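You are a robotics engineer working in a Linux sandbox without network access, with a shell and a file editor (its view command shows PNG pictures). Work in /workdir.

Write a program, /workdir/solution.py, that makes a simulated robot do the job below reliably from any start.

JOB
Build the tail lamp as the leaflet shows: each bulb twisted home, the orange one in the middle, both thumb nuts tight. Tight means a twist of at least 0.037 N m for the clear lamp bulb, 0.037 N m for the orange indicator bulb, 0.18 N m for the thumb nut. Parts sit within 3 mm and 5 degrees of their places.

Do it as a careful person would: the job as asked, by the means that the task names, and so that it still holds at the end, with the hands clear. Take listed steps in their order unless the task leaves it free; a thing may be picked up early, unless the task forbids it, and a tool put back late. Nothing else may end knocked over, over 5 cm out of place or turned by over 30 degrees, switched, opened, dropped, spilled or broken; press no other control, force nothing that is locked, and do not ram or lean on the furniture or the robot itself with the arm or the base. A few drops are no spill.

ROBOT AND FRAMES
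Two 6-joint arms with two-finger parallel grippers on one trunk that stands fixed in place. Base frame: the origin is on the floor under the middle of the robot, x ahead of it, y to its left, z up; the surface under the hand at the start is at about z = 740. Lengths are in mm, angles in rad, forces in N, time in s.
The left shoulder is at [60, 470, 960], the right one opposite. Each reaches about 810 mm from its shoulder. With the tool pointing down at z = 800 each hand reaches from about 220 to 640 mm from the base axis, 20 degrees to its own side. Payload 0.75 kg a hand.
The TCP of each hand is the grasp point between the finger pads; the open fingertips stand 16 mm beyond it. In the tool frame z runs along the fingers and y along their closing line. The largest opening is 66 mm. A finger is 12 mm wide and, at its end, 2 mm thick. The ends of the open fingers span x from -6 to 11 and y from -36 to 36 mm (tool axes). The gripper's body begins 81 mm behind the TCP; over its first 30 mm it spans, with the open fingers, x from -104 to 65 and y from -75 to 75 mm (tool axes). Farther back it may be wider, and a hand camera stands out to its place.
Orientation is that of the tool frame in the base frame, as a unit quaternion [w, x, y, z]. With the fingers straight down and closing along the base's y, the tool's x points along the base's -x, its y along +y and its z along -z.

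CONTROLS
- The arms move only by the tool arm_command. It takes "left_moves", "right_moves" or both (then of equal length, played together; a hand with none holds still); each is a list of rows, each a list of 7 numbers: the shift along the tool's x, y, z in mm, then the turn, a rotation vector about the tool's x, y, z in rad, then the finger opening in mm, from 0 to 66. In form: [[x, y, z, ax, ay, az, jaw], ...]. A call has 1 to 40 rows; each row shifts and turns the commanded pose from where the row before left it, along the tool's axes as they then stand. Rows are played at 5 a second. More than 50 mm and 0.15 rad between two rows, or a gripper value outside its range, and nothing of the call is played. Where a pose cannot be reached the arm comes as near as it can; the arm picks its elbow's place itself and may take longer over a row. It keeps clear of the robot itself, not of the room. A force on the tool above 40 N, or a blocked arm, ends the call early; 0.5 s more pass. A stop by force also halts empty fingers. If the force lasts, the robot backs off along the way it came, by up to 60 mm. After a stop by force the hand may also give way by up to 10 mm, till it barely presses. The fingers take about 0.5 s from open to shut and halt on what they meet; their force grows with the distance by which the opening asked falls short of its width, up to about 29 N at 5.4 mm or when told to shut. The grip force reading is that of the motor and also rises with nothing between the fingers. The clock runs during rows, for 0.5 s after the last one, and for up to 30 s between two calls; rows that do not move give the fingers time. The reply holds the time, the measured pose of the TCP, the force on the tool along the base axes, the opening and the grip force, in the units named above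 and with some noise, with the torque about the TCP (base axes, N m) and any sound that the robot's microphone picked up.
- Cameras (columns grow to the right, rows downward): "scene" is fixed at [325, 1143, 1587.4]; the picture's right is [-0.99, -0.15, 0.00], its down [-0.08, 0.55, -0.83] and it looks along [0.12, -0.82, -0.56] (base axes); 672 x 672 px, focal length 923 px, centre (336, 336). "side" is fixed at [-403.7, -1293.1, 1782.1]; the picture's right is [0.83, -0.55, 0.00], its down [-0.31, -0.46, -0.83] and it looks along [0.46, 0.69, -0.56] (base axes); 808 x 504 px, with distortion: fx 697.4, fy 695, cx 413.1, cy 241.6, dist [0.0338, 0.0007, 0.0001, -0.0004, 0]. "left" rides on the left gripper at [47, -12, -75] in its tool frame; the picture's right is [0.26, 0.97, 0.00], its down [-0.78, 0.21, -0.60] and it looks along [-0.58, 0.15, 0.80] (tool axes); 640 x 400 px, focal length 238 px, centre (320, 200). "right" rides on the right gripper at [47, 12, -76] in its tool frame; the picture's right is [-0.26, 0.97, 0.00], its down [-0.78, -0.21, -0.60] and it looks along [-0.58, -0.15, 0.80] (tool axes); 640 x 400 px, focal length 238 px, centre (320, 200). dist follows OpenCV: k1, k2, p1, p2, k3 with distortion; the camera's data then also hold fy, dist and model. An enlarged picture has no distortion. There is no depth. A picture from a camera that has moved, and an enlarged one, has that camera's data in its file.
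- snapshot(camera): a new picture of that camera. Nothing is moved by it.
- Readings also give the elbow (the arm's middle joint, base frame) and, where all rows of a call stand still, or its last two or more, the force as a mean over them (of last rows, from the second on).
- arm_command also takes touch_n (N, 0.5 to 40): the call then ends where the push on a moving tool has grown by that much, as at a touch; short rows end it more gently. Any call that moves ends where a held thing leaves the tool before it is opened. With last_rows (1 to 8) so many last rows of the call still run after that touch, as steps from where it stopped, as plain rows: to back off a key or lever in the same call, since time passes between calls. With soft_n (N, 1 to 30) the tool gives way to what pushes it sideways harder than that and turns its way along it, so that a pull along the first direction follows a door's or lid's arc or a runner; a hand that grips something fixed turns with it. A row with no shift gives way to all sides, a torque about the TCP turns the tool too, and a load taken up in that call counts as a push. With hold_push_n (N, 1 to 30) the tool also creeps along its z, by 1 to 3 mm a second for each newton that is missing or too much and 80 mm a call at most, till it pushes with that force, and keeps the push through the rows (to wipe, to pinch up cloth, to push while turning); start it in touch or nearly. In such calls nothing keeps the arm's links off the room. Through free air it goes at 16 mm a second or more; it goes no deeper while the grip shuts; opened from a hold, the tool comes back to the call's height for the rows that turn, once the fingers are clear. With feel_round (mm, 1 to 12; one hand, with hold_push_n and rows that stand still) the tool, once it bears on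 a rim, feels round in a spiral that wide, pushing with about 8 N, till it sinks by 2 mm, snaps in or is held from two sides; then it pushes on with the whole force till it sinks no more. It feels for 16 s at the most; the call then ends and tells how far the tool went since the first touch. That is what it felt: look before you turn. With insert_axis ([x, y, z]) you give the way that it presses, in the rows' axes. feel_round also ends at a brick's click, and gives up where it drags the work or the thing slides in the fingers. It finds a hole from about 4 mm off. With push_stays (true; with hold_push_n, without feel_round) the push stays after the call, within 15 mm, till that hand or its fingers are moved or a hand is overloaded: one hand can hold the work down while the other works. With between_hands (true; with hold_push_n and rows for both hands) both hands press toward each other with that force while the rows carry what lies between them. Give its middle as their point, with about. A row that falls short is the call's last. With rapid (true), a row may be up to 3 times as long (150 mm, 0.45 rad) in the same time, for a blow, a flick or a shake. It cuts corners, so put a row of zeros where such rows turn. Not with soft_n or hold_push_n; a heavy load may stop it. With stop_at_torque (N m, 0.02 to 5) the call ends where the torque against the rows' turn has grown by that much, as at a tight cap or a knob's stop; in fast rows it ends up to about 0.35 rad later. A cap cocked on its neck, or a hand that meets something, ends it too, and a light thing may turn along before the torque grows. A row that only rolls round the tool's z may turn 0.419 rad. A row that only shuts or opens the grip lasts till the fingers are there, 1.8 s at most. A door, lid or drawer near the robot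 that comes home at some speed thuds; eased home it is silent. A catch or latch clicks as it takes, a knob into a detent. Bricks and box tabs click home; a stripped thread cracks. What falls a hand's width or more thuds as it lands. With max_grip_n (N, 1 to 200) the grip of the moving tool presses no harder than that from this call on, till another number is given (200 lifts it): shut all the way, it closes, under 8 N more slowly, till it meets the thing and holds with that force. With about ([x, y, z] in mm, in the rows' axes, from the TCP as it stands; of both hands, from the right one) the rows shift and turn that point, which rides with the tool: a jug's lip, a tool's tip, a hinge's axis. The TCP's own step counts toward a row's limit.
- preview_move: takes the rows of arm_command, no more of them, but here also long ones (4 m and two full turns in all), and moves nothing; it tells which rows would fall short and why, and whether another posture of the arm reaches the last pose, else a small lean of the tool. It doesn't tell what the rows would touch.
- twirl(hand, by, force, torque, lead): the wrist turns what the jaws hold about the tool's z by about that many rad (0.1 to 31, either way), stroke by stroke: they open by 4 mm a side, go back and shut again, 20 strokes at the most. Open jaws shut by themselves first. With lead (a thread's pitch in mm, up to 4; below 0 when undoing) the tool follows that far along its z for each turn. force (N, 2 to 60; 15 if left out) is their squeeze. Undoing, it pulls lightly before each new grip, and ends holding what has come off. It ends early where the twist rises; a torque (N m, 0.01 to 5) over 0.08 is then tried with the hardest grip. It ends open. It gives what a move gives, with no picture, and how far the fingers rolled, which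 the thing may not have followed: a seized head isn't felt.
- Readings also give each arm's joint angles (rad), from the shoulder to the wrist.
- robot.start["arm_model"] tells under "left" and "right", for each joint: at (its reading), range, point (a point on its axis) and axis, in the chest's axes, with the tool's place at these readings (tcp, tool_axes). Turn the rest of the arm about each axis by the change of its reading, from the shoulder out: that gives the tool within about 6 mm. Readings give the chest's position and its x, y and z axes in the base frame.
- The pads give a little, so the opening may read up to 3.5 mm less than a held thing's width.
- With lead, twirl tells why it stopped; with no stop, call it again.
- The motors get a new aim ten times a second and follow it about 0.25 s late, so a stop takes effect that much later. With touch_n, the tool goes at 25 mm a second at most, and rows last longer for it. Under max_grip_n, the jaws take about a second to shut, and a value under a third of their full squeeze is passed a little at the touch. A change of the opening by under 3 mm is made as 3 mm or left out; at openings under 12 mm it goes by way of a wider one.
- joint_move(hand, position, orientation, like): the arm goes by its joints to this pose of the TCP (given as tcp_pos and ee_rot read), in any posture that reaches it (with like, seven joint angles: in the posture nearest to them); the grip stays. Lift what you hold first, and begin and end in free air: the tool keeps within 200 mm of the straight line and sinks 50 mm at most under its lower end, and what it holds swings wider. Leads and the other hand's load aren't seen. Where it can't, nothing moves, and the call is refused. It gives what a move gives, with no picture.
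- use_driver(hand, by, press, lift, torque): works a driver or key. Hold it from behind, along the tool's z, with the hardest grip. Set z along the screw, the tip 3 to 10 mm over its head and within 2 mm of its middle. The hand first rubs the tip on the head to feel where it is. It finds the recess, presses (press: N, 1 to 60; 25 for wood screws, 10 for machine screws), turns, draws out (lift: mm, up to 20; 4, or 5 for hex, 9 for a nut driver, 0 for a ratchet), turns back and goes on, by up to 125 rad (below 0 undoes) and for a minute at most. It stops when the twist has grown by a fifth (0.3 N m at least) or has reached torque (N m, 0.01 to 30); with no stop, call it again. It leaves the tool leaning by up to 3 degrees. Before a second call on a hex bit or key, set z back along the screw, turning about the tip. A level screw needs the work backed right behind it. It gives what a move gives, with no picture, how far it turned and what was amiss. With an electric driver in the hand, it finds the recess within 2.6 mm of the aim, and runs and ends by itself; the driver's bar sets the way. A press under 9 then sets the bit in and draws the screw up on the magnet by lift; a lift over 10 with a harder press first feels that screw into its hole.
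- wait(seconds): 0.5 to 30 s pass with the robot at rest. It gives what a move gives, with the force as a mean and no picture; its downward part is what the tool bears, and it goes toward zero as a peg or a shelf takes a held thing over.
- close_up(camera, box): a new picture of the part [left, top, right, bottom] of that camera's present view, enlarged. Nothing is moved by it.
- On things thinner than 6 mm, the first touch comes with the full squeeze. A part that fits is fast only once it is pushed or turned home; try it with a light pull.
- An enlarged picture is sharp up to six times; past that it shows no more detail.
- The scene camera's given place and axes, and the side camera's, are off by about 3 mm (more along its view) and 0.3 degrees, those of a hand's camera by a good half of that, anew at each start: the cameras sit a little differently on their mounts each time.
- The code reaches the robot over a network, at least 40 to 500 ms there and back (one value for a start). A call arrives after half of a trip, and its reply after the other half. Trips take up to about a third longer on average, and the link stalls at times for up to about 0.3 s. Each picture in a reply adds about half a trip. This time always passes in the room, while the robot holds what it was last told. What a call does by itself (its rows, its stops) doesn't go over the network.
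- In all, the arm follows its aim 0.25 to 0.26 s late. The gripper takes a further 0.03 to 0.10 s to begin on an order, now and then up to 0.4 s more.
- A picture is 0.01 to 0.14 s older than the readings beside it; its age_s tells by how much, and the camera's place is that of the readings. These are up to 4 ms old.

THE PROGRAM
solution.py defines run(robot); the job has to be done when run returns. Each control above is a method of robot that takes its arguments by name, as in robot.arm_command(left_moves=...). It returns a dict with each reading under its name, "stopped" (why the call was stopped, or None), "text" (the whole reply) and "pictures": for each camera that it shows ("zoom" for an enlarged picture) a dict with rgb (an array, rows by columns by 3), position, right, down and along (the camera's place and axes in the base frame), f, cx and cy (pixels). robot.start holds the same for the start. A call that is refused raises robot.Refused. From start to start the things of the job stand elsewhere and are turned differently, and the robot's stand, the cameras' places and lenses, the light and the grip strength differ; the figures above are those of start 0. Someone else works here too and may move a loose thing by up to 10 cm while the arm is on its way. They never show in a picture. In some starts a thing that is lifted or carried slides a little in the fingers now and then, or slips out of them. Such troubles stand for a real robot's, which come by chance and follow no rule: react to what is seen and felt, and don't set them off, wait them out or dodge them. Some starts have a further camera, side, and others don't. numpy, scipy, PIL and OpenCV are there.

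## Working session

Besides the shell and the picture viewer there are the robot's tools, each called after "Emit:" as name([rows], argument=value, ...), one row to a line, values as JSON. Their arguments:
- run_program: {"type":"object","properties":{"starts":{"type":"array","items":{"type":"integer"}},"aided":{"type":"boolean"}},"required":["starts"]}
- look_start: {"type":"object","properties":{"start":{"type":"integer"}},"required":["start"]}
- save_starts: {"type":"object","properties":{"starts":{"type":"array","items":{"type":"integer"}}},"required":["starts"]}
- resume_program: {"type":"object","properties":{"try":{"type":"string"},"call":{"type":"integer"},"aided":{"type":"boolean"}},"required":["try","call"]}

Start 0 reads:
time_s: 0.0
left_tcp_pos: [328.7, 131.3, 1042.4]
left_ee_rot: [-0.007, 0.002, 1.0, 0.009]
left_force: [0.5, -0.2, -0.4]
left_moment: [0.01, -0.03, -0.01]
left_width: 65.9
left_grip_force: 0.0
left_joint angles: [0.901, 0.269, 0.0, 1.274, 0.0, 1.621, 0.895]
left_elbow: [144.9, 362.9, 1232.9]
right_tcp_pos: [358.5, -214.1, 991.9]
right_ee_rot: [-0.007, -0.002, 1.0, -0.007]
right_force: [1.1, 0.1, 0.3]
right_moment: [0.0, 0.0, 0.0]
right_width: 65.9
right_grip_force: 0.1
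right_joint angles: [0.709, 0.147, 0.0, 1.614, 0.0, 1.401, 0.705]
right_elbow: [138.1, -403.1, 1248.0]
chest position: [0.0, -0.1, 960.0]
chest axes: [[1.0, -0.0002, 0.0], [0.0002, 1.0, 0.0], [0.0, 0.0, 1.0]]
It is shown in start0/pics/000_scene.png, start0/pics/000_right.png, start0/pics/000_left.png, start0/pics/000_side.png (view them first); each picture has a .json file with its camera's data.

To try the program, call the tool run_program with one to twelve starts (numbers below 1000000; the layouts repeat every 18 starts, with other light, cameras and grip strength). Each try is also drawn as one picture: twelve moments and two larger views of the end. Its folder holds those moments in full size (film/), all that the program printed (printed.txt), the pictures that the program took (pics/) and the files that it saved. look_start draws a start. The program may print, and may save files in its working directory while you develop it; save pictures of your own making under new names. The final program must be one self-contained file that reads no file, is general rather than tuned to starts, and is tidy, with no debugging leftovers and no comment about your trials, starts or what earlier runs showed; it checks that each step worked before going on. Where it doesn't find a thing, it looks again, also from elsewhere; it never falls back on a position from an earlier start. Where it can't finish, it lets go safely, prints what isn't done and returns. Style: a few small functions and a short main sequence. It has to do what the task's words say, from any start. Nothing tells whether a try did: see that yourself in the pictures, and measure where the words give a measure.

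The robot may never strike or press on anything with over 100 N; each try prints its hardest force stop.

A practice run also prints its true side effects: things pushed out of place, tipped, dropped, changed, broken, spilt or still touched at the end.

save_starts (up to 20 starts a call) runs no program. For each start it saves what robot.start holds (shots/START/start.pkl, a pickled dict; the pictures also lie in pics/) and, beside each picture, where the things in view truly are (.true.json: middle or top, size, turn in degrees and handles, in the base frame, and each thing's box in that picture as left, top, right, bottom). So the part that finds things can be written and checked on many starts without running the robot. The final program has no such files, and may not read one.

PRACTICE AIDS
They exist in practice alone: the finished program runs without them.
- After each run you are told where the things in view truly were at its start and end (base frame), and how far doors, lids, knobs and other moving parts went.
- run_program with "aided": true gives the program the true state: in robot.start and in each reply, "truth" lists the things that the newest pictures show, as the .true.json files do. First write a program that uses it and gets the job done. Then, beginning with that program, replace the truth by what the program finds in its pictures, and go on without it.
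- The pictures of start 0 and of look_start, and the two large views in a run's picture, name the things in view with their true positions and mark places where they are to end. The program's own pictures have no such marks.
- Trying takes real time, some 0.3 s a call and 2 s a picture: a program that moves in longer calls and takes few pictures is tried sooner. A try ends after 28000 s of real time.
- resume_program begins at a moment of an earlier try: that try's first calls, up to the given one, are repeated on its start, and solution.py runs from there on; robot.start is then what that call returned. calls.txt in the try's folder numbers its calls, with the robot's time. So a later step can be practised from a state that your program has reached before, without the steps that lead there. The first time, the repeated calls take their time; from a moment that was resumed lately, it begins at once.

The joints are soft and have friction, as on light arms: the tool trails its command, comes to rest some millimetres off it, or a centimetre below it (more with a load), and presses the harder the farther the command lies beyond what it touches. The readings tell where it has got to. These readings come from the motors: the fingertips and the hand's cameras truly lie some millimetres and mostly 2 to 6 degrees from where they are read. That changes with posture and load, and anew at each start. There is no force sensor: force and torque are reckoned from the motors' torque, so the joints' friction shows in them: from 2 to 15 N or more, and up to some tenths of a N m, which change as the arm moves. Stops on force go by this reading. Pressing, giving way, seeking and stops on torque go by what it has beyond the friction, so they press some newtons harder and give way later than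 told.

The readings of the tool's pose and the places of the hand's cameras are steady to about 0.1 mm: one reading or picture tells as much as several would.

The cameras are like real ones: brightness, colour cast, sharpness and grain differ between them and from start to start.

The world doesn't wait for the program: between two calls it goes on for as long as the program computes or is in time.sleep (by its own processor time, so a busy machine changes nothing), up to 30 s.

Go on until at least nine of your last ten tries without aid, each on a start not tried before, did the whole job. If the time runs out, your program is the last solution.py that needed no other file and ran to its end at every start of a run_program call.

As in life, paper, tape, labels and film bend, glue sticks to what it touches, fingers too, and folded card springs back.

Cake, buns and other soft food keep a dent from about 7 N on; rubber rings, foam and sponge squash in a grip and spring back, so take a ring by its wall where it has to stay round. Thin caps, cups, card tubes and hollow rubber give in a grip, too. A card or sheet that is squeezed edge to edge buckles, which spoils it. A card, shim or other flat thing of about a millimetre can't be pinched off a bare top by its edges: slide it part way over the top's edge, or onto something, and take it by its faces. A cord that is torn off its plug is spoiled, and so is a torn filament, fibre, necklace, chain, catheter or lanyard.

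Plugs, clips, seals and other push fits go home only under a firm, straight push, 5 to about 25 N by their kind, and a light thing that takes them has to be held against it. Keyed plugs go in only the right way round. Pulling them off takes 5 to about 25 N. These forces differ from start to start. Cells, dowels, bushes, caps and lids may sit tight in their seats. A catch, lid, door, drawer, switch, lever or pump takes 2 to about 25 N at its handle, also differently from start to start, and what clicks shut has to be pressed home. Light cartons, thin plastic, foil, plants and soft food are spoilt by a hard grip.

```bash
cd /workdir; ls -laR . | head -50; for f in start0/pics/*.json; do echo $f; cat $f; echo; done; nproc; free -g; python3 -V
```

```text
.:
total 16
drwxr-xr-x  4 agent agent 4096 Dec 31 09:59 .
drwxr-xr-x 22 root  root  4096 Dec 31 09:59 ..
drwxr-xr-x  2 agent agent 4096 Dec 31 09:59 pics
drwxr-xr-x  3 agent agent 4096 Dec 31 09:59 start0

./pics:
total 8
drwxr-xr-x 2 agent agent 4096 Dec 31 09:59 .
drwxr-xr-x 4 agent agent 4096 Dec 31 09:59 ..

./start0:
total 12
drwxr-xr-x 3 agent agent 4096 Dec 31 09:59 .
drwxr-xr-x 4 agent agent 4096 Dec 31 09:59 ..
drwxr-xr-x 2 agent agent 4096 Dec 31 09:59 pics

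./start0/pics:
total 1932
drwxr-xr-x 2 agent agent   4096 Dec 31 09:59 .
drwxr-xr-x 3 agent agent   4096 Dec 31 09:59 ..
-rw-r--r-- 1 agent agent    195 Jan  1  1970 000_left.json
-rw-r--r-- 1 agent agent 407589 Jan  1  1970 000_left.png
-rw-r--r-- 1 agent agent    198 Jan  1  1970 000_right.json
-rw-r--r-- 1 agent agent 301066 Jan  1  1970 000_right.png
-rw-r--r-- 1 agent agent    196 Jan  1  1970 000_scene.json
-rw-r--r-- 1 agent agent 672208 Jan  1  1970 000_scene.png
-rw-r--r-- 1 agent agent    276 Jan  1  1970 000_side.json
-rw-r--r-- 1 agent agent 561265 Jan  1  1970 000_side.png
start0/pics/000_left.json
{"position": [282.8, 117.0, 1118.9], "right": [-0.252, 0.9676, 0.0214], "down": [0.7847, 0.1913, 0.5897], "along": [0.5665, 0.1654, -0.8073], "f": 237.6, "cx": 320.0, "cy": 200.0, "age_s": 0.087}
start0/pics/000_right.json
{"position": [313.0, -199.8, 1068.0], "right": [0.2522, 0.9676, -0.0158], "down": [0.7853, -0.1951, 0.5876], "along": [0.5654, -0.1607, -0.809], "f": 237.6, "cx": 320.0, "cy": 200.0, "age_s": 0.097}
start0/pics/000_scene.json
{"position": [325.0, 1143.0, 1587.4], "right": [-0.989, -0.1478, 0.0], "down": [-0.0821, 0.5495, -0.8315], "along": [0.1229, -0.8223, -0.5556], "f": 923.2, "cx": 336.0, "cy": 336.0, "age_s": 0.09}
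start0/pics/000_side.json
{"position": [-403.7, -1293.1, 1782.1], "right": [0.832, -0.5548, 0.0], "down": [-0.3089, -0.4632, -0.8307], "along": [0.4609, 0.6911, -0.5567], "f": 697.4, "cx": 413.1, "cy": 241.6, "fy": 695.0, "dist": [0.0338, 0.0007, 0.0001, -0.0004, 0], "model": "radial", "age_s": 0.107}
2
               total        used        free      shared  buff/cache   available
Mem:               3           0           3           0           0           3
Swap:              0           0           0
Python 3.13.15
```

View /workdir/start0/pics/000_scene.png

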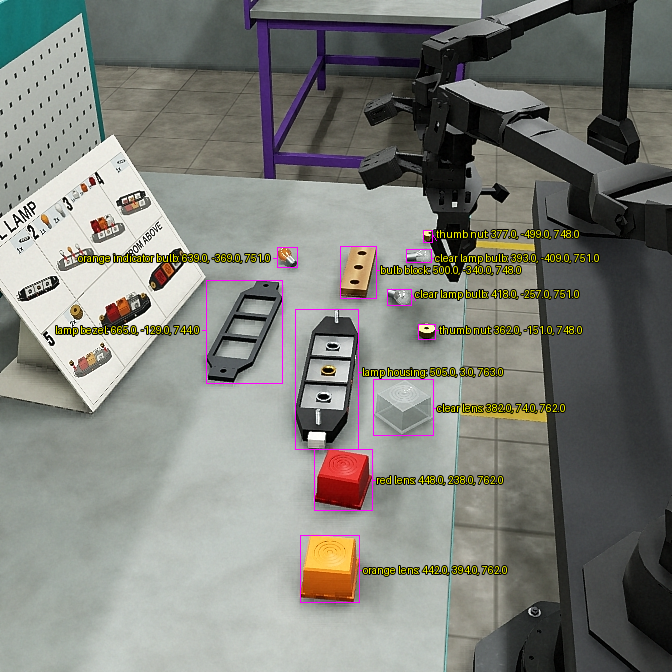

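View /workdir/start0/pics/000_right.png

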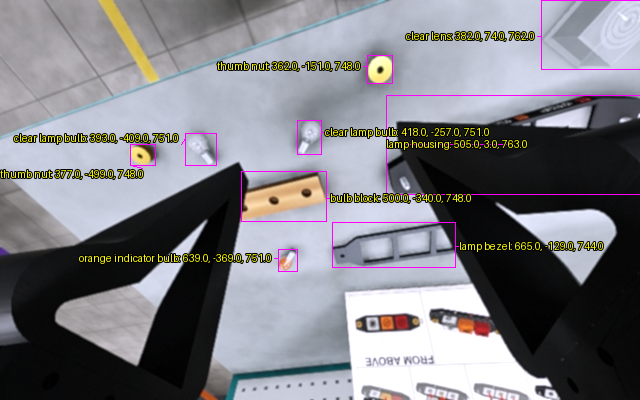

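View /workdir/start0/pics/000_left.png

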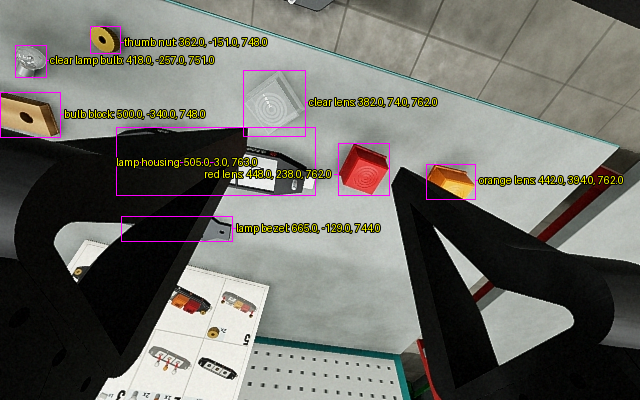

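View /workdir/start0/pics/000_side.png

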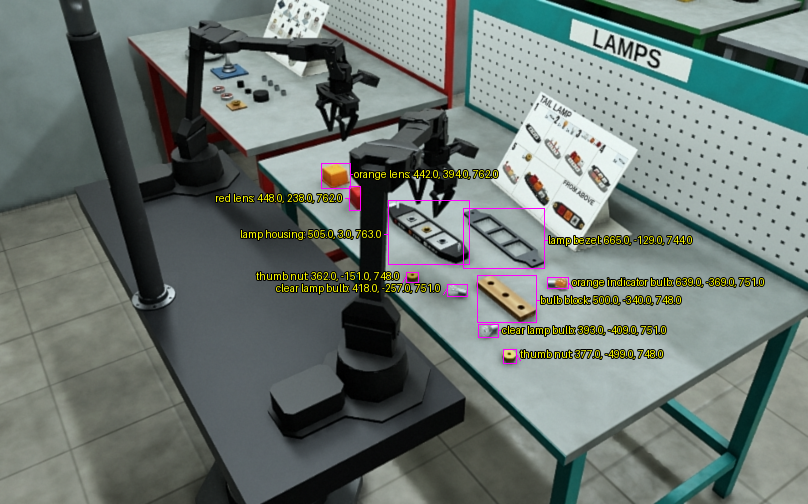

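Emit:
save_starts(starts=[0,1,2,3,4,5,6,7,8,9,10,11,12,13,14,15,16,17,18,19])

```text
shots/0: start.pkl, pics/000_scene.true.json, pics/000_right.true.json, pics/000_left.true.json, pics/000_side.true.json
shots/1: start.pkl, pics/000_scene.true.json, pics/000_right.true.json, pics/000_left.true.json, pics/000_side.true.json
shots/2: start.pkl, pics/000_scene.true.json, pics/000_right.true.json, pics/000_left.true.json, pics/000_side.true.json
shots/3: start.pkl, pics/000_scene.true.json, pics/000_right.true.json, pics/000_left.true.json, pics/000_side.true.json
shots/4: start.pkl, pics/000_scene.true.json, pics/000_right.true.json, pics/000_left.true.json, pics/000_side.true.json
shots/5: start.pkl, pics/000_scene.true.json, pics/000_right.true.json, pics/000_left.true.json, pics/000_side.true.json
shots/6: start.pkl, pics/000_scene.true.json, pics/000_right.true.json, pics/000_left.true.json, pics/000_side.true.json
shots/7: start.pkl, pics/000_scene.true.json, pics/000_right.true.json, pics/000_left.true.json, pics/000_side.true.json
shots/8: start.pkl, pics/000_scene.true.json, pics/000_right.true.json, pics/000_left.true.json, pics/000_side.true.json
shots/9: start.pkl, pics/000_scene.true.json, pics/000_right.true.json, pics/000_left.true.json, pics/000_side.true.json
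shots/10: start.pkl, pics/000_scene.true.json, pics/000_right.true.json, pics/000_left.true.json, pics/000_side.true.json
shots/11: start.pkl, pics/000_scene.true.json, pics/000_right.true.json, pics/000_left.true.json, pics/000_side.true.json
shots/12: start.pkl, pics/000_scene.true.json, pics/000_right.true.json, pics/000_left.true.json, pics/000_side.true.json
shots/13: start.pkl, pics/000_scene.true.json, pics/000_right.true.json, pics/000_left.true.json, pics/000_side.true.json
shots/14: start.pkl, pics/000_scene.true.json, pics/000_right.true.json, pics/000_left.true.json, pics/000_side.true.json
shots/15: start.pkl, pics/000_scene.true.json, pics/000_right.true.json, pics/000_left.true.json, pics/000_side.true.json
shots/16: start.pkl, pics/000_scene.true.json, pics/000_right.true.json, pics/000_left.true.json, pics/000_side.true.json
shots/17: start.pkl, pics/000_scene.true.json, pics/000_right.true.json, pics/000_left.true.json, pics/000_side.true.json
shots/18: start.pkl, pics/000_scene.true.json, pics/000_right.true.json, pics/000_left.true.json, pics/000_side.true.json
shots/19: start.pkl, pics/000_scene.true.json, pics/000_right.true.json, pics/000_left.true.json, pics/000_side.true.json
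```

```bash
cd /workdir; ls shots/0 shots/0/pics; cat shots/0/pics/000_scene.true.json; python3 -c "
import pickle
s=pickle.load(open('shots/0/start.pkl','rb'))
for k,v in s.items():
    if k=='pictures':
        for c,p in v.items(): print(c,{a:(b if a!='rgb' else b.shape) for a,b in p.items()})
    else: print(k,v)
"; pip list 2>/dev/null
```

```text
shots/0:
pics
start.pkl

shots/0/pics:
000_left.json
000_left.png
000_left.true.json
000_right.json
000_right.png
000_right.true.json
000_scene.json
000_scene.png
000_scene.true.json
000_side.json
000_side.png
000_side.true.json
{"time_s": 0.0, "things": [{"name": "lamp housing", "centre": [505.0, 3.0, 763.0], "size": [319.0, 76.0, 46.0], "yaw": -87.0, "tilt": 0, "foot_top_z": [740.0, 786.0], "box": [295, 309, 358, 449]}, {"name": "red lens", "centre": [448.0, 238.0, 762.0], "size": [63.0, 63.0, 45.0], "yaw": -97.0, "tilt": 0, "foot_top_z": [740.0, 785.0], "box": [314, 449, 372, 510]}, {"name": "orange lens", "centre": [442.0, 394.0, 762.0], "size": [63.0, 63.0, 45.0], "yaw": -88.0, "tilt": 0, "foot_top_z": [740.0, 785.0], "box": [300, 535, 359, 602]}, {"name": "clear lens", "centre": [382.0, 74.0, 762.0], "size": [63.0, 63.0, 45.0], "yaw": 47.0, "tilt": 0, "foot_top_z": [740.0, 785.0], "box": [373, 379, 433, 435]}, {"name": "lamp bezel", "centre": [665.0, -129.0, 744.0], "size": [302.0, 76.0, 9.0], "yaw": -92.0, "tilt": 0, "foot_top_z": [740.0, 749.0], "box": [206, 280, 282, 383]}, {"name": "clear lamp bulb", "centre": [393.0, -409.0, 751.0], "size": [26.0, 26.0, 48.0], "yaw": 45.0, "tilt": 80, "foot_top_z": [732.0, 770.0], "box": [406, 249, 431, 262]}, {"name": "orange indicator bulb", "centre": [639.0, -369.0, 751.0], "size": [26.0, 26.0, 48.0], "yaw": 174.0, "tilt": 80, "foot_top_z": [732.0, 770.0], "box": [277, 247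, 297, 267]}, {"name": "clear lamp bulb", "centre": [418.0, -257.0, 751.0], "size": [26.0, 26.0, 48.0], "yaw": -84.0, "tilt": 80, "foot_top_z": [732.0, 770.0], "box": [387, 289, 411, 305]}, {"name": "thumb nut", "centre": [362.0, -151.0, 748.0], "size": [28.0, 27.0, 16.0], "yaw": -166.0, "tilt": 0, "foot_top_z": [740.0, 756.0], "box": [418, 324, 435, 339]}, {"name": "thumb nut", "centre": [377.0, -499.0, 748.0], "size": [28.0, 27.0, 16.0], "yaw": 7.0, "tilt": 0, "foot_top_z": [740.0, 756.0], "box": [423, 230, 432, 242]}, {"name": "bulb block", "centre": [500.0, -340.0, 748.0], "size": [160.0, 48.0, 17.0], "yaw": -90.0, "tilt": 0, "foot_top_z": [740.0, 757.0], "box": [340, 246, 376, 298]}]}stopped None
text time_s: 0.0
left_tcp_pos: [328.7, 131.3, 1042.4]
left_ee_rot: [-0.007, 0.002, 1.0, 0.009]
left_force: [0.5, -0.2, -0.4]
left_moment: [0.01, -0.03, -0.01]
left_width: 65.9
left_grip_force: 0.0
left_joint angles: [0.901, 0.269, 0.0, 1.274, 0.0, 1.621, 0.895]
left_elbow: [144.9, 362.9, 1232.9]
right_tcp_pos: [358.5, -214.1, 991.9]
right_ee_rot: [-0.007, -0.002, 1.0, -0.007]
right_force: [1.1, 0.1, 0.3]
right_moment: [0.0, 0.0, 0.0]
right_width: 65.9
right_grip_force: 0.1
right_joint angles: [0.709, 0.147, 0.0, 1.614, 0.0, 1.401, 0.705]
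right_elbow: [138.1, -403.1, 1248.0]
chest position: [0.0, -0.1, 960.0]
chest axes: [[1.0, -0.0002, 0.0], [0.0002, 1.0, 0.0], [0.0, 0.0, 1.0]]
time_s 0.0
left_tcp_pos [328.7, 131.3, 1042.4]
left_ee_rot [-0.007, 0.002, 1.0, 0.009]
left_force [0.5, -0.2, -0.4]
left_moment [0.01, -0.03, -0.01]
left_width 65.9
left_grip_force 0.0
left_joint angles [0.901, 0.269, 0.0, 1.274, 0.0, 1.621, 0.895]
left_elbow [144.9, 362.9, 1232.9]
right_tcp_pos [358.5, -214.1, 991.9]
right_ee_rot [-0.007, -0.002, 1.0, -0.007]
right_force [1.1, 0.1, 0.3]
right_moment [0.0, 0.0, 0.0]
right_width 65.9
right_grip_force 0.1
right_joint angles [0.709, 0.147, 0.0, 1.614, 0.0, 1.401, 0.705]
right_elbow [138.1, -403.1, 1248.0]
chest position [0.0, -0.1, 960.0]
chest axes [[1.0, -0.0002, 0.0], [0.0002, 1.0, 0.0], [0.0, 0.0, 1.0]]
scene {'position': array([ 325. , 1143. , 1587.4]), 'right': array([-0.989 , -0.1478,  0.    ]), 'down': array([-0.0821,  0.5495, -0.8315]), 'along': array([ 0.1229, -0.8223, -0.5556]), 'f': 923.2, 'cx': 336.0, 'cy': 336.0, 'age_s': 0.09, 'rgb': (672, 672, 3)}
right {'position': array([ 313. , -199.8, 1068. ]), 'right': array([ 0.2522,  0.9676, -0.0158]), 'down': array([ 0.7853, -0.1951,  0.5876]), 'along': array([ 0.5654, -0.1607, -0.809 ]), 'f': 237.6, 'cx': 320.0, 'cy': 200.0, 'age_s': 0.097, 'rgb': (400, 640, 3)}
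left {'position': array([ 282.8,  117. , 1118.9]), 'right': array([-0.252 ,  0.9676,  0.0214]), 'down': array([0.7847, 0.1913, 0.5897]), 'along': array([ 0.5665,  0.1654, -0.8073]), 'f': 237.6, 'cx': 320.0, 'cy': 200.0, 'age_s': 0.087, 'rgb': (400, 640, 3)}
side {'position': array([ -403.7, -1293.1,  1782.1]), 'right': array([ 0.832 , -0.5548,  0.    ]), 'down': array([-0.3089, -0.4632, -0.8307]), 'along': array([ 0.4609,  0.6911, -0.5567]), 'f': 697.4, 'cx': 413.1, 'cy': 241.6, 'fy': 695.0, 'dist': array([ 0.0338,  0.0007,  0.0001, -0.0004,  0.    ]), 'model': 'radial', 'age_s': 0.107, 'rgb': (504, 808, 3)}
arm_model {'left': {'at': [0.90042, 0.26826, 0.0, 1.27374, 0.00035, 1.62211, 0.8957], 'range': [[-3.05433, 3.05433], [-1.81514, 1.22173], [0.0, 0.0], [0.03491, 3.10669], [-3.05433, 3.05433], [-1.8326, 2.19911], [-3.05433, 3.05433]], 'point': [[60.0, 470.0, -48.0], [60.0, 470.0, 0.0], [60.0, 470.0, 0.0], [145.1, 362.7, 273.5], [269.3, 206.1, 279.2], [331.4, 127.7, 282.1], [329.9, 129.5, 177.4]], 'axis': [[0.0, 0.0, -1.0], [0.7836, 0.6213, 0.0], [0.0, 0.0, 0.0], [0.7836, 0.6213, 0.0], [-0.621, 0.7833, -0.0288], [0.7836, 0.6213, -0.0004], [0.0143, -0.0174, 0.9997]], 'slides': [False, False, False, False, False, False, False], 'tcp': [328.6, 131.2, 82.4], 'tool_axes': [[-0.9999, 0.0038, 0.0136], [0.004, 0.9998, 0.0173], [-0.0135, 0.0174, -0.9998]]}, 'right': {'at': [0.7093, 0.14608, 0.0, 1.61495, -0.00017, 1.40115, 0.70476], 'range': [[-3.05433, 3.05433], [-1.81514, 1.22173], [0.0, 0.0], [0.03491, 3.10669], [-3.05433, 3.05433], [-1.8326, 2.19911], [-3.05433, 3.05433]], 'point': [[60.0, -470.0, -48.1], [60.0, -470.0, 0.0], [60.0, -470.0, 0.0], [137.8, -403.2, 288.1], [286.9, -275.3, 250.3], [361.4, -211.3, 231.4], [359.7, -212.7, 126.7]], 'axis': [[0.0, 0.0, 1.0], [-0.6513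, 0.7588, 0.0], [0.0, 0.0, 0.0], [-0.6513, 0.7588, 0.0], [0.7451, 0.6396, -0.1891], [-0.6514, 0.7588, -0.0002], [-0.0155, -0.0136, -0.9998]], 'slides': [False, False, False, False, False, False, False], 'tcp': [358.3, -214.0, 31.7], 'tool_axes': [[-0.9999, -0.0037, 0.0147], [-0.0039, 0.9999, -0.0135], [-0.0147, -0.0136, -0.9998]]}}
```

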